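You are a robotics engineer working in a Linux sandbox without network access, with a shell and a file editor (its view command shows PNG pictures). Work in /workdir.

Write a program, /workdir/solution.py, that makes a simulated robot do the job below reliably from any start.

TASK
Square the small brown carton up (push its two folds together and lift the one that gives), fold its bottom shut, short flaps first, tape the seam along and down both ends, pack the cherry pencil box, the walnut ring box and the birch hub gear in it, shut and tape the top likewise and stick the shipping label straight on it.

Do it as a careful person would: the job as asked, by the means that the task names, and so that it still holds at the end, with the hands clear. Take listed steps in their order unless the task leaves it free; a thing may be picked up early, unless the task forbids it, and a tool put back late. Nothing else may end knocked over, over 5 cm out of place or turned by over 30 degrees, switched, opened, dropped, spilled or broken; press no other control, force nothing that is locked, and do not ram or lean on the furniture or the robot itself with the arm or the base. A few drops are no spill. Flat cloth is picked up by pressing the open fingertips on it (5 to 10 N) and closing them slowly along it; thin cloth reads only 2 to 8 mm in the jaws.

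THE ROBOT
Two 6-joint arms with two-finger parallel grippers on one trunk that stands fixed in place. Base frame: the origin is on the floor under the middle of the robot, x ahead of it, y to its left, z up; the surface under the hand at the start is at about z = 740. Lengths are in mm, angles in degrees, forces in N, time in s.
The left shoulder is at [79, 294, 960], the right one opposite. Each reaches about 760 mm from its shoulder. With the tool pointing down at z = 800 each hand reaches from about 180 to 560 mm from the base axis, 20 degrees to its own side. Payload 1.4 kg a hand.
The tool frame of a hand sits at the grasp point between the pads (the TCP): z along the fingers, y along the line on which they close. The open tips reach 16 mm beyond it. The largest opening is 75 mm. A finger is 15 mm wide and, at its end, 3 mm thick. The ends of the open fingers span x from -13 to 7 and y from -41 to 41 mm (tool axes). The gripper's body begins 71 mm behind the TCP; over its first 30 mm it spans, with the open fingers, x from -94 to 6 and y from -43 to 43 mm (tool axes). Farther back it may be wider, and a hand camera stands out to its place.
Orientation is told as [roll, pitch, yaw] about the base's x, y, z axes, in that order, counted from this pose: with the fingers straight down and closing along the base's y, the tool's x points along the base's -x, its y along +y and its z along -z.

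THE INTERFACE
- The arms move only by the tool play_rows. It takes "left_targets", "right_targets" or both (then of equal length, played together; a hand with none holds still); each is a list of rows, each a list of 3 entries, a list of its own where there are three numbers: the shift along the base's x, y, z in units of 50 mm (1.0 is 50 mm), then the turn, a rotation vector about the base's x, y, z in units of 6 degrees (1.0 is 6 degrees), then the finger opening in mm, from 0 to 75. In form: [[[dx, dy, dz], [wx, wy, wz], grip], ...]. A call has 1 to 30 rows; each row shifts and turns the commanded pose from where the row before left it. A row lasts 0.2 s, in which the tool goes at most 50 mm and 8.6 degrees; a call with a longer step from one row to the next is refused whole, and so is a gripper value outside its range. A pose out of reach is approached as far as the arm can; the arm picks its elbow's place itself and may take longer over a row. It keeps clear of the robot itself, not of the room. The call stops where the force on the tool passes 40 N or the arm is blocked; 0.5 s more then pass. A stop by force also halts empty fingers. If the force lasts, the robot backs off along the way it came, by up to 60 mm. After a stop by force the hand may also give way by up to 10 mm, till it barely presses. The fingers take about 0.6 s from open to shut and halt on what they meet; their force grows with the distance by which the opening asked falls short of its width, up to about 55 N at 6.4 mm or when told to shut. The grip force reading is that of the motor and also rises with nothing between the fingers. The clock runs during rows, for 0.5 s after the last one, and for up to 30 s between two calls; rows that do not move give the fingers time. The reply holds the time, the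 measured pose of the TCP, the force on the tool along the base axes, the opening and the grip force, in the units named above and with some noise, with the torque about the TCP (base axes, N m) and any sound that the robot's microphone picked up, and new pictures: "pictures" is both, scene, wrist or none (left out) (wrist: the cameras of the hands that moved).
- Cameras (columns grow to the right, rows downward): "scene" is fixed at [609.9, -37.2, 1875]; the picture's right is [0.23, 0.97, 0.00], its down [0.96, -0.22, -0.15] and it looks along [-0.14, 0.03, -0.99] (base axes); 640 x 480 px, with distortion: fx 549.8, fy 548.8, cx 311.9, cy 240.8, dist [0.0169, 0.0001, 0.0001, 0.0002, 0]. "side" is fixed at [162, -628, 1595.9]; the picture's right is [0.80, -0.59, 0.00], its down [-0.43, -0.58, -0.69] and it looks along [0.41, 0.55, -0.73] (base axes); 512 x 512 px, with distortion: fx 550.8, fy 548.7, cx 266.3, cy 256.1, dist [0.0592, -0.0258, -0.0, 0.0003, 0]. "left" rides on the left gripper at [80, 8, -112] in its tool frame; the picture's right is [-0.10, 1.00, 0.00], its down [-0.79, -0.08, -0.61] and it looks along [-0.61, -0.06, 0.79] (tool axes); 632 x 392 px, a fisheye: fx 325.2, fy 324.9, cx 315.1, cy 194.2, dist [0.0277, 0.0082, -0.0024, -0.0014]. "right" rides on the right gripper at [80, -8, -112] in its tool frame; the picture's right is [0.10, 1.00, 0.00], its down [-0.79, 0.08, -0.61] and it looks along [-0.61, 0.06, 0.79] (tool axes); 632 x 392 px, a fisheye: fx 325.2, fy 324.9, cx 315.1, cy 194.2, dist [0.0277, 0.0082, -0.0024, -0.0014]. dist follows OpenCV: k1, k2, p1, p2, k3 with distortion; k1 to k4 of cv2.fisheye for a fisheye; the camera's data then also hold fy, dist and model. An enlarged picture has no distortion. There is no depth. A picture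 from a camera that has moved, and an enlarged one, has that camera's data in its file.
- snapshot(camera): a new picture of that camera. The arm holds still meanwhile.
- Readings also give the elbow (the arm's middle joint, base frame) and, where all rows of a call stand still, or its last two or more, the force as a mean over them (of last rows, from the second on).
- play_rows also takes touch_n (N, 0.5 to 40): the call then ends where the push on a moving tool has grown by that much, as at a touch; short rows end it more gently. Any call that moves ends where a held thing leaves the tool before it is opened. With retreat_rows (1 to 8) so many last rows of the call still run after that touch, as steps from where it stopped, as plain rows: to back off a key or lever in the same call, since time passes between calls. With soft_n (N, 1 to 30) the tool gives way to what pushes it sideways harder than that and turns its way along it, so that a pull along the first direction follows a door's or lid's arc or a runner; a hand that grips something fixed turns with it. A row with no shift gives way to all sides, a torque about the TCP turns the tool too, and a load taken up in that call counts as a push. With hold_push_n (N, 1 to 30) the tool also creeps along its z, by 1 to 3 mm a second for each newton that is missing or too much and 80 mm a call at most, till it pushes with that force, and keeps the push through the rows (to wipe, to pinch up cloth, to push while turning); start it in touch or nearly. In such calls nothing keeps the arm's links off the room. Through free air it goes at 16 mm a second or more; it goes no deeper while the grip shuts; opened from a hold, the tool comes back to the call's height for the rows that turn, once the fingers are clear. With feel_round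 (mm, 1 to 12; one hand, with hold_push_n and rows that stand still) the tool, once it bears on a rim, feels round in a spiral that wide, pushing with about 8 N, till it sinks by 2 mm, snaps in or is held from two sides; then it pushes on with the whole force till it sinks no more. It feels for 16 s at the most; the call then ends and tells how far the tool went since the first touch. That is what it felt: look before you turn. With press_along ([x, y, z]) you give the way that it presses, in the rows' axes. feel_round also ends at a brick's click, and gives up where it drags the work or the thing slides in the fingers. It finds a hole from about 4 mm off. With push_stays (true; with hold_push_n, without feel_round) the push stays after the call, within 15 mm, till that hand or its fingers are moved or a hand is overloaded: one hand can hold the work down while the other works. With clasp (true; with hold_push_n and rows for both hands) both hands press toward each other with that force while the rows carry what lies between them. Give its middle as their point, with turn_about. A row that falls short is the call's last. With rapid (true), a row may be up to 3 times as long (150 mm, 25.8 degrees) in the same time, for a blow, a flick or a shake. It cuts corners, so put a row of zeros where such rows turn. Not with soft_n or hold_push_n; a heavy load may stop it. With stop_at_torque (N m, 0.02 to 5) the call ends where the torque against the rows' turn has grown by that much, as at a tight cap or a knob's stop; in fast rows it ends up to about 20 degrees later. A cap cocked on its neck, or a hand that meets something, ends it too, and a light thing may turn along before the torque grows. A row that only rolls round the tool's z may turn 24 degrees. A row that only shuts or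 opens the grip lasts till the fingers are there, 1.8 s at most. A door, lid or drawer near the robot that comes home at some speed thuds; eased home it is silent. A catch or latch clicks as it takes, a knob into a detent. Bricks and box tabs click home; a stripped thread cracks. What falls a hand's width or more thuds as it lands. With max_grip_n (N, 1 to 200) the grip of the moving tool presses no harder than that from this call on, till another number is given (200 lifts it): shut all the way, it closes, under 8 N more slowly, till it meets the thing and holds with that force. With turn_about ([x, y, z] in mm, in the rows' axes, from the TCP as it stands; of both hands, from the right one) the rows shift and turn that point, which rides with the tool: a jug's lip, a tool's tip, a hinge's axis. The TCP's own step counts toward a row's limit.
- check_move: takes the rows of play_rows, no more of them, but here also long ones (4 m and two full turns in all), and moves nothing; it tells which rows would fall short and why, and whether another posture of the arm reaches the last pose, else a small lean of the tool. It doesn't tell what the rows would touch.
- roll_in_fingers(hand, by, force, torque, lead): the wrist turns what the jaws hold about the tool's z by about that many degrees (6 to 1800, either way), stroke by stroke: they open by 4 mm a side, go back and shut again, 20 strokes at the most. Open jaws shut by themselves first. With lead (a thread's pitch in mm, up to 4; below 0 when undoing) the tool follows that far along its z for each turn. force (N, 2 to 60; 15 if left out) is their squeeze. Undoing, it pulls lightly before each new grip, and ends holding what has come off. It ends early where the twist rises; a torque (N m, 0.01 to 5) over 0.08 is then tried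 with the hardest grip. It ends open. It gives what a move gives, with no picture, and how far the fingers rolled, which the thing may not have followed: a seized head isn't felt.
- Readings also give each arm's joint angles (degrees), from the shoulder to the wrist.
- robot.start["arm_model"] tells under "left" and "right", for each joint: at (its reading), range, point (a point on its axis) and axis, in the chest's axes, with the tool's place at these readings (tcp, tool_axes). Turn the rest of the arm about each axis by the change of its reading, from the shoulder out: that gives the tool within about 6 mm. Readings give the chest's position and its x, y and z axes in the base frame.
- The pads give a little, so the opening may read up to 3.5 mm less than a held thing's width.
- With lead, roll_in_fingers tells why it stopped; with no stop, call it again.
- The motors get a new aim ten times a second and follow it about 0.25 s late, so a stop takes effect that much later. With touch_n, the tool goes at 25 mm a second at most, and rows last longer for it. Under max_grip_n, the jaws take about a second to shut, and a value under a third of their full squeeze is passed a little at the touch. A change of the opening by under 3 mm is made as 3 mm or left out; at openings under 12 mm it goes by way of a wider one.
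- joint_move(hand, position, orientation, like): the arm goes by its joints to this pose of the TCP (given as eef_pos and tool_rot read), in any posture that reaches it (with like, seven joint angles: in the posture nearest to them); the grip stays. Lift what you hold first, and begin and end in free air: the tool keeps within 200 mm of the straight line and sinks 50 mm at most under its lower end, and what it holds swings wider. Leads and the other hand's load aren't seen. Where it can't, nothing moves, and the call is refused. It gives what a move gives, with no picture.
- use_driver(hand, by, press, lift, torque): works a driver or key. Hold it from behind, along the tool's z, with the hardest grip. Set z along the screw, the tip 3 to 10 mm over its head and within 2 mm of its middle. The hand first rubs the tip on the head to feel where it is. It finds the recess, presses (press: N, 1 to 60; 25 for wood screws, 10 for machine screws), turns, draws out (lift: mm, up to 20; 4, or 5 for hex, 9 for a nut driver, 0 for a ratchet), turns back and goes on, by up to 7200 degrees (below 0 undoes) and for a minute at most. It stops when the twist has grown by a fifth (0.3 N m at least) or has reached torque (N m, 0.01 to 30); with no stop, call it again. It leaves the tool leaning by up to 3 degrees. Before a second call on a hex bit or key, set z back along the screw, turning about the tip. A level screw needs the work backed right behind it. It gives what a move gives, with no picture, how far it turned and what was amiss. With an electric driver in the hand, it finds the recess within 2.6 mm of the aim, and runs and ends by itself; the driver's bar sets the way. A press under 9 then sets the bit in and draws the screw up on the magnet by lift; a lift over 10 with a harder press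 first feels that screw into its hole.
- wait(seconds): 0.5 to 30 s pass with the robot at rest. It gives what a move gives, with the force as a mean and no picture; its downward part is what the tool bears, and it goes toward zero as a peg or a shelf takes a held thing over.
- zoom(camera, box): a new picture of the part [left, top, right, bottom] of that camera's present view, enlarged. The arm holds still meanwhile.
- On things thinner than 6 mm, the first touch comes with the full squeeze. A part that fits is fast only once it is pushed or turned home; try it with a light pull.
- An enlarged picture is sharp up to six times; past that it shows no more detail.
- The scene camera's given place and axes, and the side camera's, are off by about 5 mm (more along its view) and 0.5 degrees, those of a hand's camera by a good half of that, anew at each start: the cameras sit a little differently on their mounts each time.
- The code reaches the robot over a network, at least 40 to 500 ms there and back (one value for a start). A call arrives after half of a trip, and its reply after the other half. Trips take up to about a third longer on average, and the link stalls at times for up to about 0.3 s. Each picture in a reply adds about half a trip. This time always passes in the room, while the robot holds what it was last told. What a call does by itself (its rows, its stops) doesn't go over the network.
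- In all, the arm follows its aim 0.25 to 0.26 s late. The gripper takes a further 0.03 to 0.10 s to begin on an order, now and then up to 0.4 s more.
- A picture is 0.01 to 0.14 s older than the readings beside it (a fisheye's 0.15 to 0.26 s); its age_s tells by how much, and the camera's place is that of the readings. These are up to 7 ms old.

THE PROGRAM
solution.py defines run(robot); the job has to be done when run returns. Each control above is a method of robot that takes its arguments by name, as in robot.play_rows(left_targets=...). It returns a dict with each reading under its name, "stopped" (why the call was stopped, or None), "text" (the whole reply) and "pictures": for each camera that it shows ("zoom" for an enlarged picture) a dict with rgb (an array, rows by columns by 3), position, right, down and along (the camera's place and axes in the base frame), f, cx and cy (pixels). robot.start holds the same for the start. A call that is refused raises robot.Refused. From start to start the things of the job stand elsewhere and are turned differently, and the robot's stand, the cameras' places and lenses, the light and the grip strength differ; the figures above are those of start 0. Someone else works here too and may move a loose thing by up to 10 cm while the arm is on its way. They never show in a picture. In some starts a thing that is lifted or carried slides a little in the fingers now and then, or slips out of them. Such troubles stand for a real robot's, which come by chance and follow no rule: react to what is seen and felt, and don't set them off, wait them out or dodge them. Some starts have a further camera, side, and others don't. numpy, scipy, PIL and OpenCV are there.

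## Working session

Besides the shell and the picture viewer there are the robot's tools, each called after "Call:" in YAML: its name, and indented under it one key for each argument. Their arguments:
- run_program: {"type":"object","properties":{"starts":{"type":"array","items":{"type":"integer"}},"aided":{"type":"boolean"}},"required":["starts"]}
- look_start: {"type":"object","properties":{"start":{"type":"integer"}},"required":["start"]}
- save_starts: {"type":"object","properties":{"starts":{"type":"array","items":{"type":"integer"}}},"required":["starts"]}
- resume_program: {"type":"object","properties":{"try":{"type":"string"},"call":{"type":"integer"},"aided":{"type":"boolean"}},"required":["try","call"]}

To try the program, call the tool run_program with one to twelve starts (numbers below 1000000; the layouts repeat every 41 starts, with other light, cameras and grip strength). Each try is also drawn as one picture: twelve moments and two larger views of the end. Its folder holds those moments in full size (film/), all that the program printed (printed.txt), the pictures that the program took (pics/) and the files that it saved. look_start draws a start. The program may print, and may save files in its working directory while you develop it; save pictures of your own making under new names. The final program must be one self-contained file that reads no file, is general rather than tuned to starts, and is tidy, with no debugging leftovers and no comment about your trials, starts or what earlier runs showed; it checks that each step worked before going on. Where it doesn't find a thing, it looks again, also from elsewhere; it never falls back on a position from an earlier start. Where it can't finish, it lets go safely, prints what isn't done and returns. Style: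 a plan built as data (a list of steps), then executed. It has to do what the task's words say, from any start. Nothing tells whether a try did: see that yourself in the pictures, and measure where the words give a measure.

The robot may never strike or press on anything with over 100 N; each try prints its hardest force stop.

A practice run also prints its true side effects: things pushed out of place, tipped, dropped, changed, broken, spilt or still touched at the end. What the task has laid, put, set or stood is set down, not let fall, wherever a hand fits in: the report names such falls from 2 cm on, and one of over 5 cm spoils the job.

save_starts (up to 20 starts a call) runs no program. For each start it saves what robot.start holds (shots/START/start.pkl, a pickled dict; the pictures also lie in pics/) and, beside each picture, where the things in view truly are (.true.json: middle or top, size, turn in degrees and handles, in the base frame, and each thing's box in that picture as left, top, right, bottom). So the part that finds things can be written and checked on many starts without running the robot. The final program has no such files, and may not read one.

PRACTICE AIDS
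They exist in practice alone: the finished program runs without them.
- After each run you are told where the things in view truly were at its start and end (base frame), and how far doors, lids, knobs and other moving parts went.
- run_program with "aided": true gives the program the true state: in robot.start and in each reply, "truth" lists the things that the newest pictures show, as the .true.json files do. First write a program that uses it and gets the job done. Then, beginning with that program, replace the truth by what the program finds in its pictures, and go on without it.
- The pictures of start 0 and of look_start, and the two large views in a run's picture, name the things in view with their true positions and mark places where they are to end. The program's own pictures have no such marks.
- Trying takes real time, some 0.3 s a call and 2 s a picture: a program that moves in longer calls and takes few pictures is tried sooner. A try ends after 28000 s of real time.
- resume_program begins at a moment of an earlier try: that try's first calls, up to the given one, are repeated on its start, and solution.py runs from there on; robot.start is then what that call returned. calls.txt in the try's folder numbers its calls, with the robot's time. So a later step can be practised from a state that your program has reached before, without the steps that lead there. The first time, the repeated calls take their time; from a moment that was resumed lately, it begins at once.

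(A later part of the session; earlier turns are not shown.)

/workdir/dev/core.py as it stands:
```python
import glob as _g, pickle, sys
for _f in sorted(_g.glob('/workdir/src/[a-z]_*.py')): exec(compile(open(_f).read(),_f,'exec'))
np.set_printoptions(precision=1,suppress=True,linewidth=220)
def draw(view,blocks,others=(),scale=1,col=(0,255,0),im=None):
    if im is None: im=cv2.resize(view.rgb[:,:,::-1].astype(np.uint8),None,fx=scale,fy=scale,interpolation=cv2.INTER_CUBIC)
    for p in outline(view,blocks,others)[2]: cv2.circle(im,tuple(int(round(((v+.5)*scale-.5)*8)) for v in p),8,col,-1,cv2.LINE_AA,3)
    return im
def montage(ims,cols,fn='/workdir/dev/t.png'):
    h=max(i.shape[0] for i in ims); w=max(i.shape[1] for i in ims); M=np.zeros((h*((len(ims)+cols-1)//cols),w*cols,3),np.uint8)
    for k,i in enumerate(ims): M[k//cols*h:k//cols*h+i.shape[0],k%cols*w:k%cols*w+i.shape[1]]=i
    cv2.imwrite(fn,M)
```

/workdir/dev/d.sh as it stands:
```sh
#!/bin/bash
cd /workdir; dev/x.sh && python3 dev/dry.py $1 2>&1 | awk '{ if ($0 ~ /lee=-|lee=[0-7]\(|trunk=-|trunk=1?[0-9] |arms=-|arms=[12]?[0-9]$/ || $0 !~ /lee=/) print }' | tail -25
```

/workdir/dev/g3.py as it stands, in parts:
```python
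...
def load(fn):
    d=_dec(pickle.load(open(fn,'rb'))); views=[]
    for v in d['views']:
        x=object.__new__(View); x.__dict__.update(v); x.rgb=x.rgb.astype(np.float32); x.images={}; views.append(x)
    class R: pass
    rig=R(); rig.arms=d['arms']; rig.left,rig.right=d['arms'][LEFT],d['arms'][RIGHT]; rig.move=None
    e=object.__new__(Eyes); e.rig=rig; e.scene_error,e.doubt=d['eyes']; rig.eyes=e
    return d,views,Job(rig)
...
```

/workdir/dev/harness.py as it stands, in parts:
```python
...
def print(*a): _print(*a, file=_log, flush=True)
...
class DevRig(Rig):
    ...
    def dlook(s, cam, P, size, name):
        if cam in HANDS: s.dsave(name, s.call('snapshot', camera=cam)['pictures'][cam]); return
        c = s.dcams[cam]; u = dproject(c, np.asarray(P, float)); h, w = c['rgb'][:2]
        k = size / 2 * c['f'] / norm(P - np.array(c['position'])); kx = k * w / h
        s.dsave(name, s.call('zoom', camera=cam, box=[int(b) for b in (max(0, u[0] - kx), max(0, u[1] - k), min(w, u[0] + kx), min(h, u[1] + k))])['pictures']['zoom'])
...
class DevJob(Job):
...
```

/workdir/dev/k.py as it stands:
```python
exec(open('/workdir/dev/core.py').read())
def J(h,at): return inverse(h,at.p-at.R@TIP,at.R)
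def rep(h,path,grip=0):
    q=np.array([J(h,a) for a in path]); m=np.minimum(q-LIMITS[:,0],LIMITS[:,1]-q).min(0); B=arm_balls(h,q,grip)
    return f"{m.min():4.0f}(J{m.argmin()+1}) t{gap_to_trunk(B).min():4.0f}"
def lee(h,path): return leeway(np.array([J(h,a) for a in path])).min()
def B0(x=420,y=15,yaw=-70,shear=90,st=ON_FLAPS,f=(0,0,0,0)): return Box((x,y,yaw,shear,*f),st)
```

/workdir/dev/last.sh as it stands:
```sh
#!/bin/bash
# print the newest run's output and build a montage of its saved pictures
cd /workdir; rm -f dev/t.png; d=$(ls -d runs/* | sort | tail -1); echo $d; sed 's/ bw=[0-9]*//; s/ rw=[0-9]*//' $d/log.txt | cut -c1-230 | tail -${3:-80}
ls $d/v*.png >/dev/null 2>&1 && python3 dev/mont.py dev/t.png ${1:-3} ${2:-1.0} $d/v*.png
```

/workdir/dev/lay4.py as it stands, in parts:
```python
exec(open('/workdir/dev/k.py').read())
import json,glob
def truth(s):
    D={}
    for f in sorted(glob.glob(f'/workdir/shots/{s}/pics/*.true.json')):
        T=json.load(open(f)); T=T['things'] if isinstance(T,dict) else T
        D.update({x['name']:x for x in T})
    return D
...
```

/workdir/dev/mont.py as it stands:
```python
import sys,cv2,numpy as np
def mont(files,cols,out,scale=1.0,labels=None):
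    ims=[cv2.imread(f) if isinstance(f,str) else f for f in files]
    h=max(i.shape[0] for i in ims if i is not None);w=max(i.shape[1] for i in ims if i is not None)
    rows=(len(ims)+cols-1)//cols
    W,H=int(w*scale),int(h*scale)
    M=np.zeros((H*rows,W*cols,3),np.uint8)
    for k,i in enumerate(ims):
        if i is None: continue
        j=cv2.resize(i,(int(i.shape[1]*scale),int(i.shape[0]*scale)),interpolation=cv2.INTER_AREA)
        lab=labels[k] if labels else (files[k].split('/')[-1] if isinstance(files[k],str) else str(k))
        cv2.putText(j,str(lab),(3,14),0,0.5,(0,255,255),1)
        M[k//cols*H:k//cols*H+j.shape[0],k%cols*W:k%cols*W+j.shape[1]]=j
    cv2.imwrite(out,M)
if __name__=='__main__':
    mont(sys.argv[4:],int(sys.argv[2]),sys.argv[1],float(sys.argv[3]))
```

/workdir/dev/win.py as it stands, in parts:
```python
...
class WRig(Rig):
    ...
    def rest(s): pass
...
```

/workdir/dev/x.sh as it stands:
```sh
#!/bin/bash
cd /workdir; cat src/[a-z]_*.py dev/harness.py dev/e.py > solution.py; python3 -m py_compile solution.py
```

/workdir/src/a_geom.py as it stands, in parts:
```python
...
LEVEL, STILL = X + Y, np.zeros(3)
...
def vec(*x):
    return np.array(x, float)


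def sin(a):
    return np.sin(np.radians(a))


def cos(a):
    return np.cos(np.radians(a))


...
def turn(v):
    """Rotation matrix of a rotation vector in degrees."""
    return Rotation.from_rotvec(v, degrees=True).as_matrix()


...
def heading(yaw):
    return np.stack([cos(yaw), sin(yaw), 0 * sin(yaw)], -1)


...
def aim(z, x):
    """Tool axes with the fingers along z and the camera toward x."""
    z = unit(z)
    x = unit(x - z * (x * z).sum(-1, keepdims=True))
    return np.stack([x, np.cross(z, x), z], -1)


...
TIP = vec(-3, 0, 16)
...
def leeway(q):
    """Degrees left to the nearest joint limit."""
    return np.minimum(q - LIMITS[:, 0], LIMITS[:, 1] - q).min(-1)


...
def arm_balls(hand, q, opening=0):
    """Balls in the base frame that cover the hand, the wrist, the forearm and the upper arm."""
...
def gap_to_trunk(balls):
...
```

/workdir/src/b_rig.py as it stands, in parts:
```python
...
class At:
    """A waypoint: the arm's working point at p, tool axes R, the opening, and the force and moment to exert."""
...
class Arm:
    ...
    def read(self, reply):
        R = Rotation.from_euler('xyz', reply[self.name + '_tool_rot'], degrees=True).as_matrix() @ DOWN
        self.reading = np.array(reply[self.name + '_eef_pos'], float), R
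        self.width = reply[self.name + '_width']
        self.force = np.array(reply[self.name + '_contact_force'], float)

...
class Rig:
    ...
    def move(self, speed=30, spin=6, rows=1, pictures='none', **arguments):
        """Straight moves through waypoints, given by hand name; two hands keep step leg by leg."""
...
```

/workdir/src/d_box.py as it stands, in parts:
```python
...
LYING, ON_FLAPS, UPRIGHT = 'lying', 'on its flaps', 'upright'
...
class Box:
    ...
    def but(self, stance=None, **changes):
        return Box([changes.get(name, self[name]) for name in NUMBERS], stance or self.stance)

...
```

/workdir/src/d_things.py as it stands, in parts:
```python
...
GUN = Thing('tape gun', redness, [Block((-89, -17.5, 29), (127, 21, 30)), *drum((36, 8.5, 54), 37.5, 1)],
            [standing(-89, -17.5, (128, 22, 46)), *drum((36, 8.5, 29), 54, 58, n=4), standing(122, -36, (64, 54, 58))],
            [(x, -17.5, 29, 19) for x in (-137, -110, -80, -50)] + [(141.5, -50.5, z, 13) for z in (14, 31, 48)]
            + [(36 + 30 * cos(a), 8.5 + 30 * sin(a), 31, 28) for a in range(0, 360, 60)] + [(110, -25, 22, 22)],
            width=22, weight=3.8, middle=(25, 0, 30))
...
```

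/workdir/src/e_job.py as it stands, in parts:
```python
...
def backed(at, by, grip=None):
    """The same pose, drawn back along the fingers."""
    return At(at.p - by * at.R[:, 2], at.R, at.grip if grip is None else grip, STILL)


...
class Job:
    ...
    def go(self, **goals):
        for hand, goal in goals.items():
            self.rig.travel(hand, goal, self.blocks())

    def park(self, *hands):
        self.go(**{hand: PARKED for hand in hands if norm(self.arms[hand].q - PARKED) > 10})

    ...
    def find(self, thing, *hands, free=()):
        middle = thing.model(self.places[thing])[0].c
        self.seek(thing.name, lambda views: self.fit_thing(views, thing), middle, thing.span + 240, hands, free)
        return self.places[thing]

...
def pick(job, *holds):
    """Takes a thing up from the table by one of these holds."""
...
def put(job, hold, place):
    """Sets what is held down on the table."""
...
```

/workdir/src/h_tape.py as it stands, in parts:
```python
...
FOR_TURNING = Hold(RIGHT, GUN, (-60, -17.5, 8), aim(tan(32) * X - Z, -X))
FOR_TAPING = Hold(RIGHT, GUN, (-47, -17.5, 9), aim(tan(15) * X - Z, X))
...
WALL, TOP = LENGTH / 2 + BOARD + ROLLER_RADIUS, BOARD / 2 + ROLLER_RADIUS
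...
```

Call:
resume_program:
  try: "074_start22"
  call: 448
  aided: true

```text
start 22: the program ran to its end; ended at 885 s after 103 calls; force stops 0; side effects: order carton front top is still touched; order gun is still touched; picture: runs/075_start22/film.png
truly, at the start (base frame, mm): small brown carton middle [445.0, 52.0, 742.0], turned -90.0 degrees; cherry pencil box middle [417.0, 385.0, 757.0], turned -13.0 degrees; small brown carton inside top [400.0, 52.0, 818.0], turned -90.0 degrees; walnut ring box middle [461.0, 268.0, 760.0], turned 17.0 degrees; birch hub gear middle [591.0, 228.0, 754.0], turned -50.0 degrees; shipping label middle [590.0, -333.0, 815.0], turned -90.0 degrees; small brown carton back bottom flap middle [356.0, -98.0, 751.0], turned to 0.0 degrees (shut 90.0, open 0.0); small brown carton right bottom flap middle [360.0, -133.0, 744.0], turned to -0.0 degrees (shut 90.0, open 0.0); small brown carton front bottom flap middle [356.0, 52.0, 742.0], turned to 0.0 degrees (shut 90.0, open 0.0); small brown carton back wall middle [445.0, -98.0, 751.0], turned to 178.0 degrees (shut 90.0, open 0.0); small brown carton left bottom flap middle [360.0, 87.0, 748.0], turned to 0.0 degrees (shut 90.0, open 0.0); small brown carton right wall middle [445.0, -133.0, 744.0], turned to 2.0 degrees (shut 90.0, open 0.0); small brown carton left wall middle [445.0, 87.0, 748.0], turned to 2.0 degrees (shut 90.0, open 0.0); small brown carton back top flap middle [534.0, -98.0, 751.0], turned to 0.0 degrees (shut 90.0, open 0.0); small brown carton right top flap middle [530.0, -133.0, 744.0], turned to -0.0 degrees (shut 90.0, open 0.0); small brown carton front top flap middle [534.0, 52.0, 742.0], turned to 0.0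 degrees (shut 90.0, open 0.0)
truly, at the end (base frame, mm): small brown carton middle [481.0, 25.0, 792.0], turned -36.0 degrees; cherry pencil box middle [440.0, -77.0, 764.0], turned -36.0 degrees; shipping label middle [590.0, -333.0, 815.0], turned -90.0 degrees; small brown carton left top flap middle [380.0, 6.0, 839.0], turned to 90.1 degrees (shut 90.0, open 0.0); red tape gun middle [316.0, 54.0, 991.0], turned -34.0 degrees; small brown carton left wall middle [348.0, 28.0, 792.0], turned to 87.6 degrees (shut 90.0, open 0.0); small brown carton front top flap middle [459.0, -5.0, 843.0], turned to 90.3 degrees (shut 90.0, open 0.0); small brown carton left bottom flap middle [380.0, 6.0, 745.0], turned to 89.7 degrees (shut 90.0, open 0.0); small brown carton back top flap middle [418.0, -71.0, 843.0], turned to 90.1 degrees (shut 90.0, open 0.0); small brown carton back wall middle [395.0, -102.0, 793.0], turned to 92.4 degrees (shut 90.0, open 0.0); small brown carton back bottom flap middle [418.0, -71.0, 742.0], turned to 90.0 degrees (shut 90.0, open 0.0); small brown carton right top flap middle [497.0, -83.0, 839.0], turned to 90.0 degrees (shut 90.0, open 0.0); small brown carton right wall middle [529.0, -105.0, 793.0], turned to 87.6 degrees (shut 90.0, open 0.0); carton leaflet middle [814.0, 7.0, 873.0], turned -90.0 degrees
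truly, parts that move: small brown carton back bottom flap turns from 90 (shut) to 0 (open) degrees: 0 at the start, 0 to 90.1 on the way, 90 at the end; small brown carton right bottom flap turns from 90 (shut) to 0 (open) degrees: -0 at the start, -0 to 89.8 on the way, 89.7 at the end; small brown carton front bottom flap turns from 90 (shut) to 0 (open) degrees: 0 at the start, 0 to 90.1 on the way, 90 at the end; small brown carton back wall turns from 90 (shut) to 0 (open) degrees: 178 at the start, 92.3 to 178 on the way, 92.4 at the end; small brown carton left bottom flap turns from 90 (shut) to 0 (open) degrees: 0 at the start, 0 to 89.8 on the way, 89.7 at the end; small brown carton right wall turns from 90 (shut) to 0 (open) degrees: 2 at the start, 2 to 87.7 on the way, 87.6 at the end; small brown carton left wall turns from 90 (shut) to 0 (open) degrees: 2 at the start, 2 to 87.7 on the way, 87.6 at the end; small brown carton back top flap turns from 90 (shut) to 0 (open) degrees: 0 at the start, -2.1 to 90.4 on the way, 90.1 at the end
```

```bash
cd /workdir && dev/last.sh 3 0.7 110 | sed 's/ [bflr]bf=[-0-9]*//g' | cut -c1-150
```

```text
runs/075_start22
[452] fit True [425.3 -45.6 -39.9  91.8  88.   90.    0.9   0.1] d=[-6.7  8.6 -0.4 -1. ] cnt=[[219, 173], [126, 112]] |s|=1.1 err [-3.5 -1.4  1.5] 0.1
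    C [476.0, 16.0, 792.0] yaw -40.0 tilt 90 btf=1 ftf=0 ltf=89 rtf=102 lw=88
[454] pinch t=737.1
    l p=[410.6  66.3 893.5] e=[ 1.9 -1.4  1.5] er=[-0.1 -0.5 -0.2] F=[-0.5  1.2 -0.7] w=2.5 q=[ 33  -2 147 -25  85  -3]
[458] far t=744.7
    l p=[382.9  32.3 867.6] e=[ 1.5 -2.7  1.8] er=[-0.4 -0.4 -0.3] F=[-2.1  1.8  5.9] w=2.5 q=[ 65  29 148 -66 140 -50]
    r p=[ 482.9 -122.9  950.3] e=[ 0.5 -2.7  1.9] er=[ 0.  -0.  -0.5] F=[4.7 0.8 1.3] w=0.0 q=[ 18  21  87  49  63 -85]
    C [478.0, 15.0, 792.0] yaw -40.0 tilt 90 btf=-2 ftf=63 ltf=89 rtf=87 lw=88
[463] fit True [427.2 -46.  -39.8  92.5  87.9  86.2  -2.1  66.2] d=[ 1.9 -0.4  0.1  0.6] cnt=[[212, 185], [138, 118]] |s|=1.0 err [-4.4 -0.3  0.5] 0.2
    C [478.0, 15.0, 793.0] yaw -40.0 tilt 90 btf=-2 ftf=63 ltf=89 rtf=87 lw=88
[465] near (25, 63) t=755.0
    l p=[384.9  34.8 868.6] e=[ 2.4 -0.2  2.8] er=[-0.2 -0.7  0.8] F=[3.  5.3 0.2] w=2.5 q=[ 65  29 148 -65 140 -50]
    r p=[393.1 -98.3 901.9] e=[-2.5 -9.3 -6.2] er=[-1.6  0.8 -0.4] F=[-8.6 -7.5  0.3] w=0.0 q=[ 21  17 104  36  58 -16]
    C [479.0, 25.0, 792.0] yaw -36.0 tilt 90 btf=15 ftf=64 ltf=89 rtf=87 lw=88
[467] near (50, 46) t=757.0
    l p=[391.3  40.7 880.1] e=[ 3.6 -0.6  2.8] er=[ 0.8 -1.3  0.3] F=[ 1.4  1.8 -0.6] w=2.8 q=[ 59  14 149 -46 129 -33]
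    r p=[408.3 -79.9 884.5] e=[-6.7 -9.5 -5.8] er=[-1.3  1.7 -0.5] F=[-7.4 -5.   4.4] w=0.0 q=[ 21  24 100  32  56 -14]
    C [481.0, 25.0, 793.0] yaw -36.0 tilt 90 btf=44 ftf=48 ltf=89 rtf=88 lw=88
[469] near (93, 44) t=759.5
    l p=[391.9  43.8 880.1] e=[3.4 1.6 1.6] er=[ 0.5 -1.   0.8] F=[ 0.2 -1.1  0.3] w=2.8 q=[ 58  13 149 -45 127 -31]
    r p=[419.6 -70.6 851.2] e=[-11.2  -0.5   3.2] er=[0.4 2.8 0.3] F=[-1.1 -0.3  8.8] w=0.0 q=[ 19  31 101  24  51 -14]
    C [481.0, 25.0, 792.0] yaw -36.0 tilt 90 btf=90 ftf=46 ltf=90 rtf=90 lw=88
LONG 470
[478] fit True [432.7 -39.2 -36.5  93.4  90.   89.9  90.5  26.3] d=[5.6 6.9 3.3 1. ] cnt=[[107, 95], [104, 94]] |s|=1.4 err [-6.4 -0.1  0.5] -0.5 tips
    C [481.0, 25.0, 793.0] yaw -36.0 tilt 90 btf=90 ftf=28 ltf=90 rtf=90 lw=88
[481] far 48 t=776.6
    l p=[405.5 -12.1 885.6] e=[-9.2 -6.7 -7.3] er=[-0.2  1.8 -1.6] F=[2.4 2.6 4.5] w=25.7 q=[ 44  16 109  18  95   6]
    r p=[419.1 -68.  851. ] e=[-19.6  -4.    0.1] er=[-0.4  4.9 -0.1] F=[-2.2 -1.5 17.1] w=0.0 q=[ 19  33  98  25  51 -13]
    C [481.0, 25.0, 792.0] yaw -36.0 tilt 90 btf=90 ftf=61 ltf=90 rtf=90 lw=88
[483] far 88 t=779.0
    l p=[399.7 -19.9 852.1] e=[-5.2 -1.1 -0.3] er=[ 0.5  1.5 -0.7] F=[-1.7  0.7 12. ] w=25.7 q=[ 47  20 113   9  96   8]
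    r p=[419.3 -68.  850.9] e=[-19.4  -4.    0. ] er=[-0.5  4.8 -0.2] F=[-3.8 -1.4 16.4] w=0.0 q=[ 19  33  98  25  51 -13]
    C [481.0, 25.0, 792.0] yaw -36.0 tilt 90 btf=90 ftf=90 ltf=90 rtf=90 lw=88
[489] fit True [434.8 -39.2 -36.2  92.2  90.   89.8  92.   89.4] d=[ 2.1  0.   0.3 -1.2] cnt=[[129, 129], [171, 153]] |s|=2.3 err [-3.3 -0.8  1.5] -0.
    C [481.0, 25.0, 792.0] yaw -36.0 tilt 90 btf=90 ftf=90 ltf=90 rtf=90 lw=88
[489] held t=None
    l p=[397.9 -19.1 848.1] e=[-7.1 -0.4 -2. ] er=[ 0.3  2.1 -0.7] F=[-2.9  1.1 23.3] w=25.7 q=[ 47  21 113   9  96   8]
    r p=[ 431.4 -107.3  892.1] e=[-1.  -2.2 -0.3] er=[-0.1  0.1 -0.2] F=[ 0.3  0.6 -3.1] w=0.0 q=[ 14  27  97  37  49 -20]
HELD 489
[494] tape gun True [ 423.8 -465.6   34.1] d=[ 0.2  0.2 -0.1] cnt=[[44, 43], [85, 79]] |s|=1.2 true [428.0, -465.0, 769.0] 33.0
[500] tape gun True [ 424.  -464.8   34. ] d=[ 0.2  0.8 -0.1] cnt=[[34, 33], [94, 89]] |s|=0.7 true [428.0, -465.0, 769.0] 33.0
[503] grip t=808.6
    r p=[ 396.5 -506.6  749. ] e=[ 1.7 -1.  -0. ] er=[-0.1 -0.1 -0.1] F=[ 0.6 -2.4  0.7] w=21.7 q=[-43  39 112  26  75 103]
GUN 504
   [513] >> ['heard: rip']
   beyond -1.5539274721349092 [ 1.6 -0.5 -1.2]
   [515] >> ['heard: rip']
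[516] wall [125.8   1.9  -8.2] er [-0.  -0.2 -0. ] F [ 5.1  1.  -6.7]
[520] over [103.4  -0.9  13.2] er [-0.3  0.3  0.1] F [ 4.3  4.9 -2.7]
   [521] >> ['heard: rip']
   beyond 2.937120991239226 [-1.3 -1.2 -2.9]
   [523] >> ['heard: rip']
[524] top [62.9  0.9 14.6] er [ 0.3 -2.6 -1.1] F [3.9 1.9 6. ]
[529] edge t=855.4
    l p=[396.8  57.4 850.6] e=[ 0.8 -6.2  1.6] er=[-0.7 -0.6 -0.5] F=[ 0.2 -4.1 16.3] w=0.0 q=[ 20  13 138 -17  54  15]
    r p=[485.  -74.7 859. ] e=[13.9 -8.9  1.5] er=[-1.1 -2.2 -1.2] F=[4.2 1.4 5. ] w=21.7 q=[ 17   9 110 -11  55 -11]
    C [481.0, 25.0, 792.0] yaw -36.0 tilt 90 btf=90 ftf=90 ltf=90 rtf=90 lw=88
   [531] >> ['heard: rip, rip, rip']
[532] end [-102.9   -3.7   14.7] er [-0.1 -0.1  0.2] F [ 2.  -3.6  2.2]
[536] round [-129.9   -1.5  -10.4] er [0.5 1.1 0.2] F [ 0.   0.1 -0.6]
   [537] >> ['heard: rip']
   beyond -0.35095397131238587 [-2.1 -2.2  0.5]
[538] left [-125.    -3.    -8.5] er [0.  0.2 0. ] F [-8.1  0.  -3.3]
    C [481.0, 25.0, 792.0] yaw -36.0 tilt 90 btf=90 ftf=90 ltf=90 rtf=90 lw=88
   [541] >> ['heard: rip']
[542] down [-125.8   -1.9  -47.5] er [-0.1  0.   0.6] F [-7.2 -0.8 -1.9]
   [544] >> ['heard: snap, rip, snap, rip']
[545] 42 [-124.7   -2.5  -49.4] er [-0.  -0.1  0.5] F [-5.2  3.1 -6.1]
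   [546] >> ['heard: snap']
[547] 33 [-127.8   -1.   -49.7] er [ 0.1 -0.3  0.5] F [-4.5  3.1 -4.8]
[549] 22 [-141.2   -0.6  -52.2] er [0.  0.4 1. ] F [-2.2  3.6 -6.4]
    C [481.0, 25.0, 792.0] yaw -36.0 tilt 90 btf=90 ftf=90 ltf=90 rtf=90 lw=88
TAPED 551
```

View /workdir/dev/t.png

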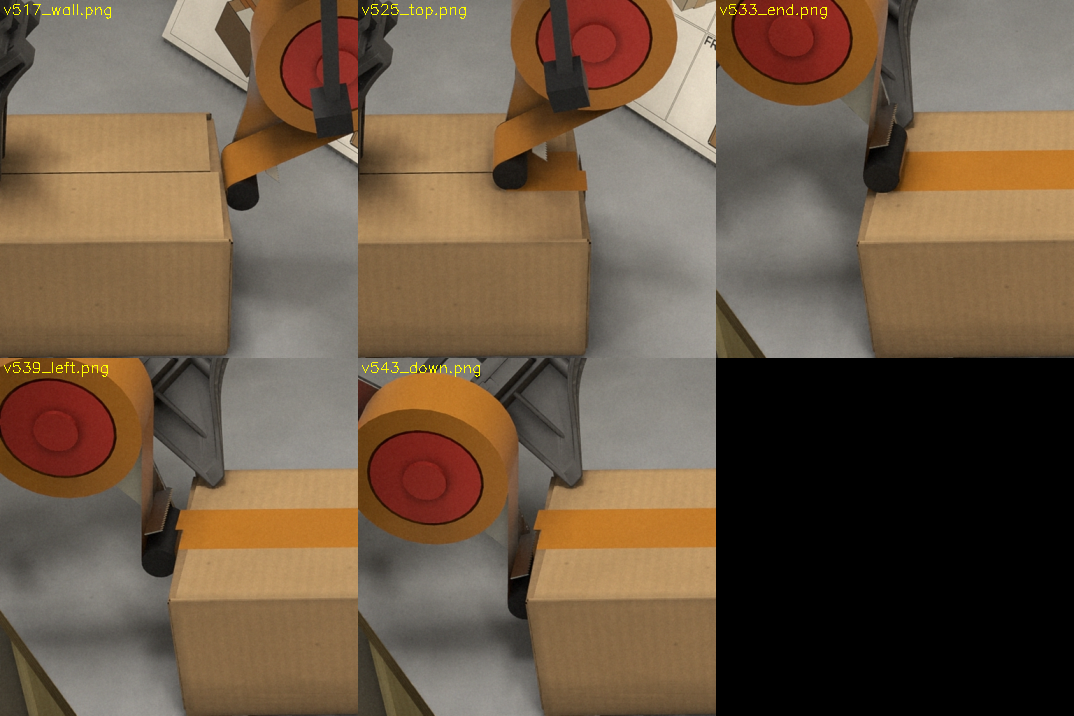

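```bash
cd /workdir
python3 - <<'E'
import json,glob,pickle
T=json.load(open('shots/22/pics/000_scene.true.json')); T=T['things'] if isinstance(T,dict) else T
for x in T:
    if 'label' in x['name'] or 'inside' in x['name'] or 'gear' in x['name']: print(x)
import os
for f in sorted(glob.glob('runs/075*/v*.pkl'))[-1:]:
    d=pickle.load(open(f,'rb')); t=d['truth']; t=t['things'] if isinstance(t,dict) else t
    print([x['name'] for x in t])
for f in sorted(glob.glob('runs/075*/t*.pkl'))[-1:]:
    d=pickle.load(open(f,'rb')); print([ (k,x) for k,x in d['truth'].items() if 'label' in k])
E
ls runs/075*/pics | tail; ls dev/*.png
```

```text
{'name': 'small brown carton inside', 'top': [400.0, 52.0, 818.0], 'size': [208.0, 138.0], 'yaw': -90.0}
{'name': 'birch hub gear', 'centre': [591.0, 228.0, 754.0], 'size': [55.0, 55.0, 28.0], 'yaw': -50.0, 'tilt': 0, 'foot_top_z': [740.0, 768.0], 'box': [259, 162, 285, 188]}
{'name': 'shipping label', 'centre': [590.0, -333.0, 815.0], 'size': [76.0, 114.0, 0.0], 'yaw': -90.0, 'tilt': 0, 'foot_top_z': [814.0, 816.0], 'box': [529, 162, 569, 220]}
['small brown carton', 'cherry pencil box', 'shipping label', 'small brown carton left top flap', 'red tape gun', 'small brown carton left wall', 'small brown carton front top flap', 'small brown carton left bottom flap', 'small brown carton back top flap', 'small brown carton back wall', 'small brown carton back bottom flap', 'small brown carton right top flap', 'small brown carton right wall', 'carton leaflet']
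[('shipping label', {'name': 'shipping label', 'centre': [590.0, -333.0, 815.0], 'size': [76.0, 114.0, 0.0], 'yaw': -90.0, 'tilt': 0, 'foot_top_z': [814.0, 816.0]}), ('label feeder', {'name': 'label feeder', 'centre': [616.0, -333.0, 777.0], 'size': [120.0, 118.0, 75.0], 'yaw': -90.0, 'tilt': 0, 'foot_top_z': [740.0, 815.0]})]
594_zoom.json
594_zoom.png
600_zoom.json
600_zoom.png
601_scene.json
601_scene.png
604_zoom.json
604_zoom.png
612_scene.json
612_scene.png
dev/m0.png
dev/m1.png
dev/t.png
```

View /workdir/runs/075_start22/film.png

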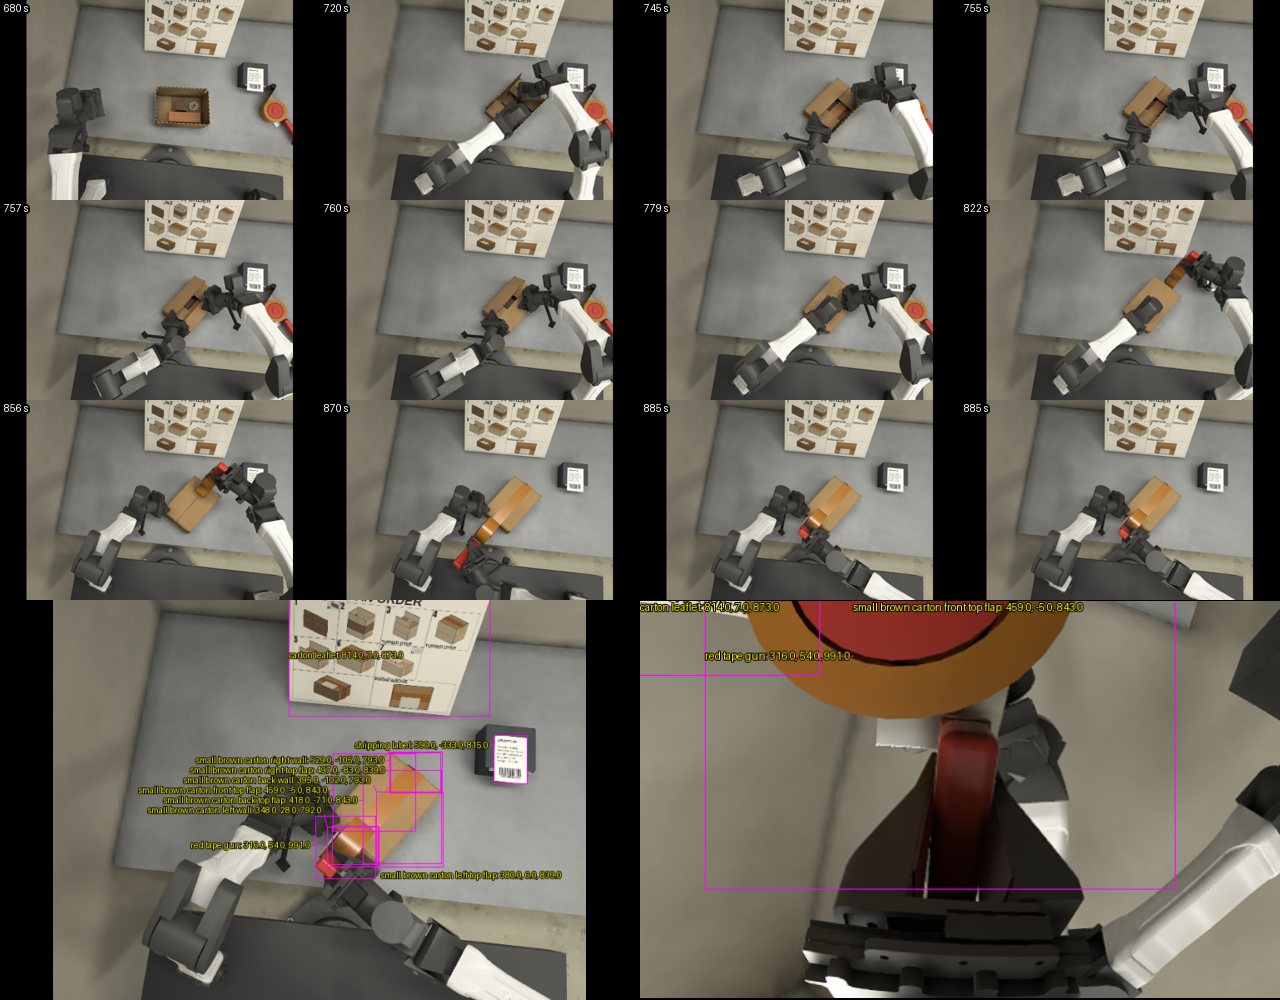

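```bash
cd /workdir && cat > dev/e.py <<'E'
def exp(robot):
    j = DevJob(robot,('075_start22',551)); b=j.rig; b.verbose=True; j.sk=False
    j.move(rows=3, left=At(push=STILL)); j.move(20,left=backed(j.left.goal,70))
    j.box=j.box.but(left=90,right=90,near=90,far=90); j.park(LEFT)
    put(j,FOR_TAPING,vec(424,-465,34)); put(j,pick(j,FOR_TURNING),vec(435,-450,11)); j.park(RIGHT); j.find(GUN); print('GUN BACK',b.n)
    L=vec(560,-333,815)
    b.dlook('scene',L,220,'label'); b.dlook('side',L,220,'label'); b.dlook('scene',vec(745,-70,780),240,'plac')
    for k,(yaw,rise,d) in enumerate(((0,25,230),(50,20,260))):
        sight=cos(rise)*heading(yaw)-sin(rise)*Z; R=aim(sight,Z)@turn(37*Y) if k==9 else aim(sight,-Z)@turn(37*Y)
        j.go(right=At(L-d*sight-R@vec(80,-8,-112)+R@TIP,R,75,STILL)); b.rest(); b.dlook('right',L,0,'w')
E
dev/d.sh
```

```text
(no output)
```

Call:
resume_program:
  try: "075_start22"
  call: 551
  aided: true

```text
start 22: the program ran to its end; ended at 967 s after 48 calls; force stops 0; side effects: none; picture: runs/076_start22/film.png
truly, at the start (base frame, mm): small brown carton middle [445.0, 52.0, 742.0], turned -90.0 degrees; cherry pencil box middle [417.0, 385.0, 757.0], turned -13.0 degrees; small brown carton inside top [400.0, 52.0, 818.0], turned -90.0 degrees; walnut ring box middle [461.0, 268.0, 760.0], turned 17.0 degrees; birch hub gear middle [591.0, 228.0, 754.0], turned -50.0 degrees; shipping label middle [590.0, -333.0, 815.0], turned -90.0 degrees; small brown carton back bottom flap middle [356.0, -98.0, 751.0], turned to 0.0 degrees (shut 90.0, open 0.0); small brown carton right bottom flap middle [360.0, -133.0, 744.0], turned to -0.0 degrees (shut 90.0, open 0.0); small brown carton front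 bottom flap middle [356.0, 52.0, 742.0], turned to 0.0 degrees (shut 90.0, open 0.0); small brown carton back wall middle [445.0, -98.0, 751.0], turned to 178.0 degrees (shut 90.0, open 0.0); small brown carton left bottom flap middle [360.0, 87.0, 748.0], turned to 0.0 degrees (shut 90.0, open 0.0); small brown carton right wall middle [445.0, -133.0, 744.0], turned to 2.0 degrees (shut 90.0, open 0.0); small brown carton left wall middle [445.0, 87.0, 748.0], turned to 2.0 degrees (shut 90.0, open 0.0); small brown carton back top flap middle [534.0, -98.0, 751.0], turned to 0.0 degrees (shut 90.0, open 0.0); small brown carton right top flap middle [530.0, -133.0, 744.0], turned to -0.0 degrees (shut 90.0, open 0.0); small brown carton front top flap middle [534.0, 52.0, 742.0], turned to 0.0 degrees (shut 90.0, open 0.0)
truly, at the end (base frame, mm): small brown carton middle [481.0, 25.0, 792.0], turned -36.0 degrees; cherry pencil box middle [440.0, -77.0, 764.0], turned -36.0 degrees; walnut ring box middle [460.0, -21.0, 763.0], turned -36.0 degrees; birch hub gear middle [514.0, -57.0, 761.0], turned -125.0 degrees; shipping label middle [590.0, -333.0, 815.0], turned -90.0 degrees; red tape gun middle [440.0, -455.0, 769.0], turned 10.0 degrees; label feeder middle [616.0, -333.0, 777.0], turned -90.0 degrees; small brown carton right wall middle [529.0, -105.0, 792.0], turned to 87.6 degrees (shut 90.0, open 0.0); small brown carton back wall middle [395.0, -102.0, 792.0], turned to 92.4 degrees (shut 90.0, open 0.0); small brown carton right top flap middle [497.0, -83.0, 839.0], turned to 90.0 degrees (shut 90.0, open 0.0); small brown carton right bottom flap middle [497.0, -83.0, 745.0], turned to 89.7 degrees (shut 90.0, open 0.0); small brown carton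 back top flap middle [418.0, -71.0, 843.0], turned to 90.1 degrees (shut 90.0, open 0.0); small brown carton back bottom flap middle [418.0, -71.0, 742.0], turned to 90.0 degrees (shut 90.0, open 0.0); walnut divider middle [445.0, -795.0, 786.0], turned 0.0 degrees; divider stand middle [445.0, -795.0, 749.0], turned -90.0 degrees; small brown carton front top flap middle [459.0, -6.0, 843.0], turned to 90.3 degrees (shut 90.0, open 0.0)
truly, parts that move: small brown carton back bottom flap turns from 90 (shut) to 0 (open) degrees: 0 at the start, 0 to 90.1 on the way, 90 at the end; small brown carton right bottom flap turns from 90 (shut) to 0 (open) degrees: -0 at the start, -0 to 89.7 on the way, 89.7 at the end; small brown carton front bottom flap turns from 90 (shut) to 0 (open) degrees: 0 at the start, 0 to 90 on the way, 90 at the end; small brown carton back wall turns from 90 (shut) to 0 (open) degrees: 178 at the start, 92.3 to 178 on the way, 92.4 at the end; small brown carton left bottom flap turns from 90 (shut) to 0 (open) degrees: 0 at the start, 0 to 89.7 on the way, 89.7 at the end; small brown carton right wall turns from 90 (shut) to 0 (open) degrees: 2 at the start, 2 to 87.7 on the way, 87.6 at the end; small brown carton left wall turns from 90 (shut) to 0 (open) degrees: 2 at the start, 2 to 87.7 on the way, 87.6 at the end; small brown carton back top flap turns from 90 (shut) to 0 (open) degrees: 0 at the start, -2.1 to 90.4 on the way, 90.1 at the end
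```

```bash
cd /workdir && dev/last.sh 3 0.9 110 | sed 's/ [bflr]bf=[-0-9]*//g' | cut -c1-150
```

```text
runs/076_start22
[565] tape gun True [ 425.7 -468.5   34.1] d=[ 1.7 -3.5  0.1] cnt=[[43, 42], [90, 85]] |s|=0.8 true [430.0, -468.0, 769.0] 33.0
[575] tape gun True [ 425.8 -468.6   34.2] d=[ 0.1 -0.1  0.1] cnt=[[33, 32], [100, 89]] |s|=0.4 true [430.0, -468.0, 769.0] 33.0
[580] grip t=940.4
    r p=[ 386.3 -516.8  747.7] e=[ 0.4  0.  -0.3] er=[-0.1 -0.3 -0.1] F=[-3.7  3.5  1.8] w=21.7 q=[-41  37 111  23  59 -73]
[590] tape gun True [ 436.1 -455.2   10.8] d=[ 1.1 -5.2 -0.2] cnt=[[49, 47]] |s|=0.0 true [440.0, -455.0, 769.0] 10.0
GUN BACK 590
```

View /workdir/dev/t.png

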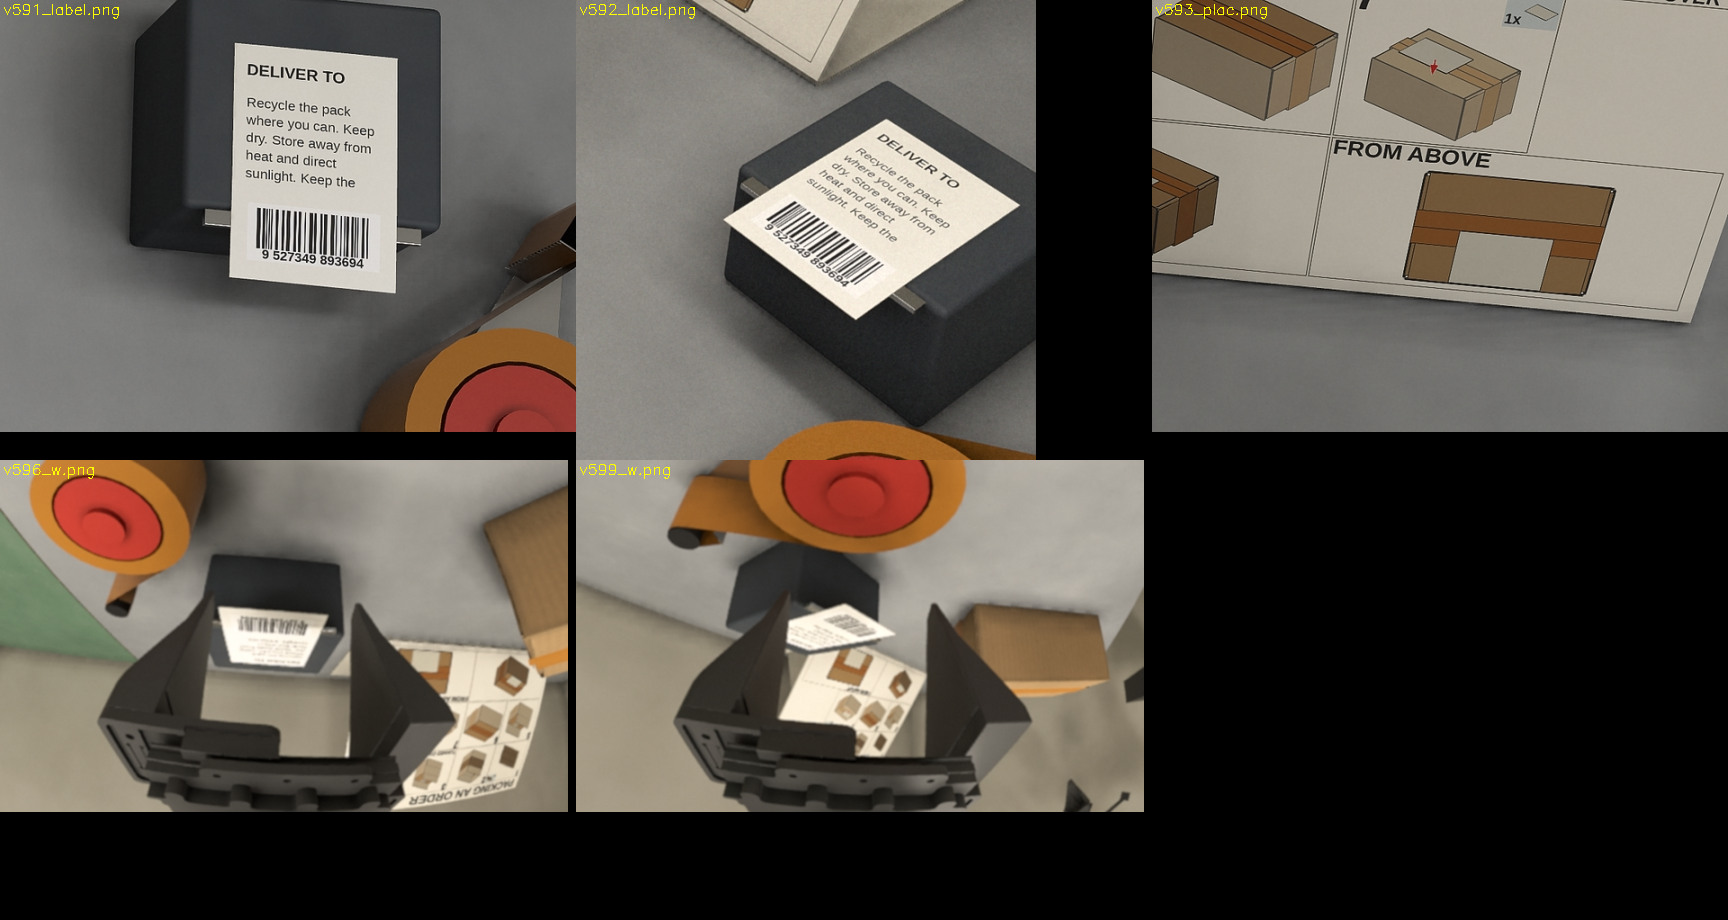

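```bash
cd /workdir
cat dev/lay4.py | head -20; cat > dev/tmp.py <<'E'
exec(open('/workdir/dev/k.py').read())
import json
def truth(s):
    o={}
    for f in _g.glob(f'/workdir/shots/{s}/pics/*.true.json'):
        T=json.load(open(f)); o.update({x['name']:x for x in (T['things'] if isinstance(T,dict) else T)})
    return o
L={s:vec(*truth(s)['shipping label']['centre'][:2],truth(s)['shipping label']['yaw']+90) for s in range(40) if 'shipping label' in truth(s)}
print(len(L), {s:tuple(int(v) for v in p) for s,p in L.items()})
def pin(p,yaw,th,sg,cam):
    a=heading(yaw); b=np.cross(Z,a); f=cos(th)*a-sin(th)*Z
    return At(p,aim(cos(sg)*f+sin(sg)*b,cam*(cos(sg)*b-sin(sg)*f)))
for th in (15,25,35,45):
  for sg in (-20,0,20,40):
    for cam in (1,-1):
        r=[]
        for s,p in L.items():
            at=pin(vec(p[0],p[1],815)-45*heading(p[2]),p[2],th,sg,cam); path=[at,backed(at,40)]; q=np.array([J(RIGHT,a) for a in path]); B=arm_balls(RIGHT,q,30)
            r.append(min(leeway(q).min(),gap_to_trunk(B).min()-10))
        r=np.array(r); o=f'th {th} sg {sg} cam {cam}: ok {(r>6).sum()} bad {[s for s,v in zip(L,r) if v<=6][:8]}'
        for pl in ((435,-39,-36),(425,-60,-48)):
          box=B0(*pl,st=UPRIGHT)
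          for w in (35,-35): o+=' | '+rep(RIGHT,[pin(box.at(-45,w,12),box.yaw,th,sg,cam)],20)
        print(o)
E
python3 dev/tmp.py
```

```text
exec(open('/workdir/dev/k.py').read())
import json,glob
def truth(s):
    D={}
    for f in sorted(glob.glob(f'/workdir/shots/{s}/pics/*.true.json')):
        T=json.load(open(f)); T=T['things'] if isinstance(T,dict) else T
        D.update({x['name']:x for x in T})
    return D
def places(s):
    D=truth(s); return {t:vec(*x['centre'][:2],x['yaw']+90*(t is LABEL)) for t in (*ITEMS,LABEL) for k,x in D.items() if t.name in k and 'feeder' not in k}
if __name__=='__main__':
    k=1.; im=np.full((760,1300,3),255,np.uint8); P=lambda p:(int((650-p[1])*k),int((860-p[0])*k))
    def rect(b,col,t=1): cv2.polylines(im,[np.array([P(b.points(vec(a,c,0))) for a,c in ((1,1),(1,-1),(-1,-1),(-1,1))])],True,col,t)
    for g in range(-600,900,100):
        cv2.line(im,P((g,700)),P((g,-700)),(225,)*3); cv2.line(im,P((0,g)),P((900,g)),(225,)*3); cv2.putText(im,str(g),P((g,645)),0,.4,(0,0,0)); cv2.putText(im,str(g),P((845,g)),0,.4,(0,0,0))
    for s in range(40):
        p=places(s)
        for t,col in ((PENCIL_BOX,(0,0,220)),(RING_BOX,(0,130,0)),(GEAR,(220,0,0)),(LABEL,(150,0,150))):
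            if t is GEAR: cv2.circle(im,P(p[t]),27,col)
            else: rect(t.model(p[t])[0],col)
40 {0: (649, -378, -26), 1: (529, -356, 20), 2: (506, -244, -20), 3: (536, -362, -22), 4: (619, -450, 12), 5: (509, -378, 24), 6: (740, -427, 1), 7: (526, -303, -10), 8: (689, -297, 25), 9: (538, -456, -32), 10: (621, -342, 15), 11: (646, -441, -13), 12: (537, -467, -4), 13: (51, -570, -20), 14: (678, -480, -23), 15: (485, -312, -16), 16: (451, -416, 7), 17: (557, -389, -12), 18: (596, -261, 12), 19: (575, -403, -26), 20: (490, -383, 0), 21: (653, -371, 18), 22: (590, -333, 0), 23: (522, -313, 16), 24: (609, -320, 11), 25: (578, -269, -26), 26: (471, -317, -9), 27: (711, -433, -27), 28: (539, -474, 7), 29: (509, -252, 6), 30: (641, -355, -13), 31: (510, -322, 15), 32: (643, -340, 2), 33: (516, -470, 3), 34: (593, -303, 4), 35: (695, -389, -6), 36: (698, -463, 20), 37: (741, -390, 39), 38: (570, -446, -8), 39: (772, -398, -17)}
th 15 sg -20 cam 1: ok 17 bad [1, 2, 5, 7, 10, 12, 13, 15] |  -59(J4) t  65 |  -25(J4) t  55 |  -73(J4) t  64 |  -39(J4) t  73
th 15 sg -20 cam -1: ok 23 bad [1, 4, 5, 10, 12, 13, 16, 18] |  -87(J4) t  66 |  -57(J4) t  65 |  -84(J4) t  66 |  -71(J4) t  64
th 15 sg 0 cam 1: ok 20 bad [2, 3, 7, 9, 12, 13, 15, 16] |  -29(J6) t  60 |  -24(J6) t  29 |  -21(J4) t  78 |   -8(J4) t  31
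th 15 sg 0 cam -1: ok 17 bad [1, 3, 5, 7, 9, 12, 13, 15] |  -21(J4) t  77 |    7(J4) t  57 |  -55(J4) t  72 |  -25(J4) t  53
th 15 sg 20 cam 1: ok 27 bad [2, 3, 7, 9, 13, 15, 17, 19] |  -23(J6) t  43 |  -27(J6) t  14 |  -61(J6) t  49 |  -44(J6) t  12
th 15 sg 20 cam -1: ok 15 bad [1, 2, 3, 4, 5, 7, 9, 13] |   16(J5) t  67 |   15(J5) t  34 |   12(J5) t  77 |   12(J5) t  43
th 15 sg 40 cam 1: ok 24 bad [1, 2, 3, 4, 5, 6, 8, 9] |    5(J6) t  22 |   -2(J4) t   2 |   -4(J6) t  28 |   -9(J6) t  -1
th 15 sg 40 cam -1: ok 12 bad [1, 2, 3, 4, 5, 7, 8, 9] |   31(J4) t  38 |   21(J4) t  17 |   22(J5) t  50 |   18(J5) t  17
th 25 sg -20 cam 1: ok 30 bad [0, 2, 3, 13, 15, 16, 20, 25] |  -45(J4) t  81 |  -15(J6) t  76 |  -60(J4) t  79 |  -27(J4) t  80
th 25 sg -20 cam -1: ok 33 bad [1, 5, 13, 16, 23, 31, 37] |  -70(J4) t  78 |  -42(J4) t  78 |  -85(J4) t  76 |  -57(J4) t  76
th 25 sg 0 cam 1: ok 34 bad [2, 13, 15, 25, 26, 37] |  -43(J6) t  76 |  -40(J6) t  59 |  -23(J6) t  78 |  -18(J6) t  55
th 25 sg 0 cam -1: ok 32 bad [1, 5, 13, 16, 20, 26, 36, 37] |    1(J4) t  81 |   21(J4) t  77 |  -35(J4) t  82 |   -5(J4) t  73
th 25 sg 20 cam 1: ok 35 bad [2, 13, 15, 36, 37] |  -35(J6) t  66 |  -38(J6) t  41 |  -62(J6) t  70 |  -52(J6) t  39
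th 25 sg 20 cam -1: ok 23 bad [1, 4, 5, 8, 10, 12, 13, 15] |   25(J5) t  74 |   24(J5) t  64 |   22(J5) t  76 |   21(J5) t  57
th 25 sg 40 cam 1: ok 30 bad [2, 4, 5, 6, 8, 13, 21, 28] |   -8(J6) t  49 |   -8(J6) t  27 |  -20(J6) t  50 |  -24(J6) t  18
th 25 sg 40 cam -1: ok 14 bad [1, 2, 4, 5, 6, 8, 10, 12] |   38(J5) t  69 |   34(J3) t  45 |   28(J5) t  72 |   25(J5) t  44
th 35 sg -20 cam 1: ok 32 bad [0, 2, 3, 9, 13, 15, 19, 25] |  -34(J4) t  82 |  -28(J6) t  76 |  -49(J4) t  82 |  -17(J4) t  78
th 35 sg -20 cam -1: ok 37 bad [13, 16, 37] |  -59(J4) t  82 |  -31(J4) t  82 |  -73(J4) t  82 |  -45(J4) t  82
th 35 sg 0 cam 1: ok 36 bad [2, 25, 26, 37] |  -52(J6) t  74 |  -50(J6) t  70 |  -34(J6) t  77 |  -30(J6) t  73
th 35 sg 0 cam -1: ok 32 bad [1, 4, 5, 13, 16, 28, 36, 37] |    9(J4) t  80 |   27(J4) t  75 |  -22(J4) t  82 |    7(J4) t  77
th 35 sg 20 cam 1: ok 37 bad [13, 36, 37] |  -41(J6) t  69 |  -42(J6) t  65 |  -62(J6) t  71 |  -56(J6) t  64
th 35 sg 20 cam -1: ok 23 bad [1, 4, 5, 8, 10, 12, 13, 16] |   35(J5) t  73 |   34(J5) t  69 |   31(J5) t  75 |   31(J5) t  71
th 35 sg 40 cam 1: ok 31 bad [4, 5, 6, 8, 13, 21, 28, 36] |  -18(J6) t  69 |  -17(J6) t  46 |  -30(J6) t  68 |  -34(J6) t  37
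th 35 sg 40 cam -1: ok 16 bad [1, 4, 5, 6, 8, 10, 12, 13] |   45(J5) t  70 |   36(J3) t  66 |   36(J5) t  70 |   34(J5) t  59
th 45 sg -20 cam 1: ok 31 bad [0, 2, 3, 9, 13, 15, 19, 25] |  -40(J6) t  81 |  -39(J6) t  75 |  -40(J4) t  82 |  -27(J6) t  77
th 45 sg -20 cam -1: ok 35 bad [5, 13, 36, 37, 39] |  -52(J4) t  82 |  -24(J4) t  82 |  -63(J4) t  82 |  -36(J4) t  82
th 45 sg 0 cam 1: ok 37 bad [2, 25, 37] |  -57(J6) t  73 |  -57(J6) t  69 |  -42(J6) t  75 |  -39(J6) t  71
th 45 sg 0 cam -1: ok 29 bad [1, 4, 5, 8, 13, 16, 21, 28] |   12(J4) t  79 |   29(J4) t  74 |  -14(J4) t  81 |   14(J4) t  76
th 45 sg 20 cam 1: ok 37 bad [13, 36, 37] |  -44(J6) t  68 |  -45(J6) t  64 |  -61(J6) t  69 |  -58(J6) t  66
th 45 sg 20 cam -1: ok 23 bad [1, 4, 5, 8, 10, 12, 13, 16] |   45(J5) t  72 |   45(J5) t  68 |   41(J5) t  74 |   41(J5) t  70
th 45 sg 40 cam 1: ok 29 bad [4, 5, 6, 8, 10, 13, 21, 28] |  -26(J6) t  68 |  -25(J6) t  64 |  -38(J6) t  68 |  -41(J6) t  54
th 45 sg 40 cam -1: ok 16 bad [1, 4, 5, 6, 8, 10, 12, 13] |   54(J5) t  68 |   37(J3) t  64 |   45(J5) t  69 |   43(J5) t  65
```

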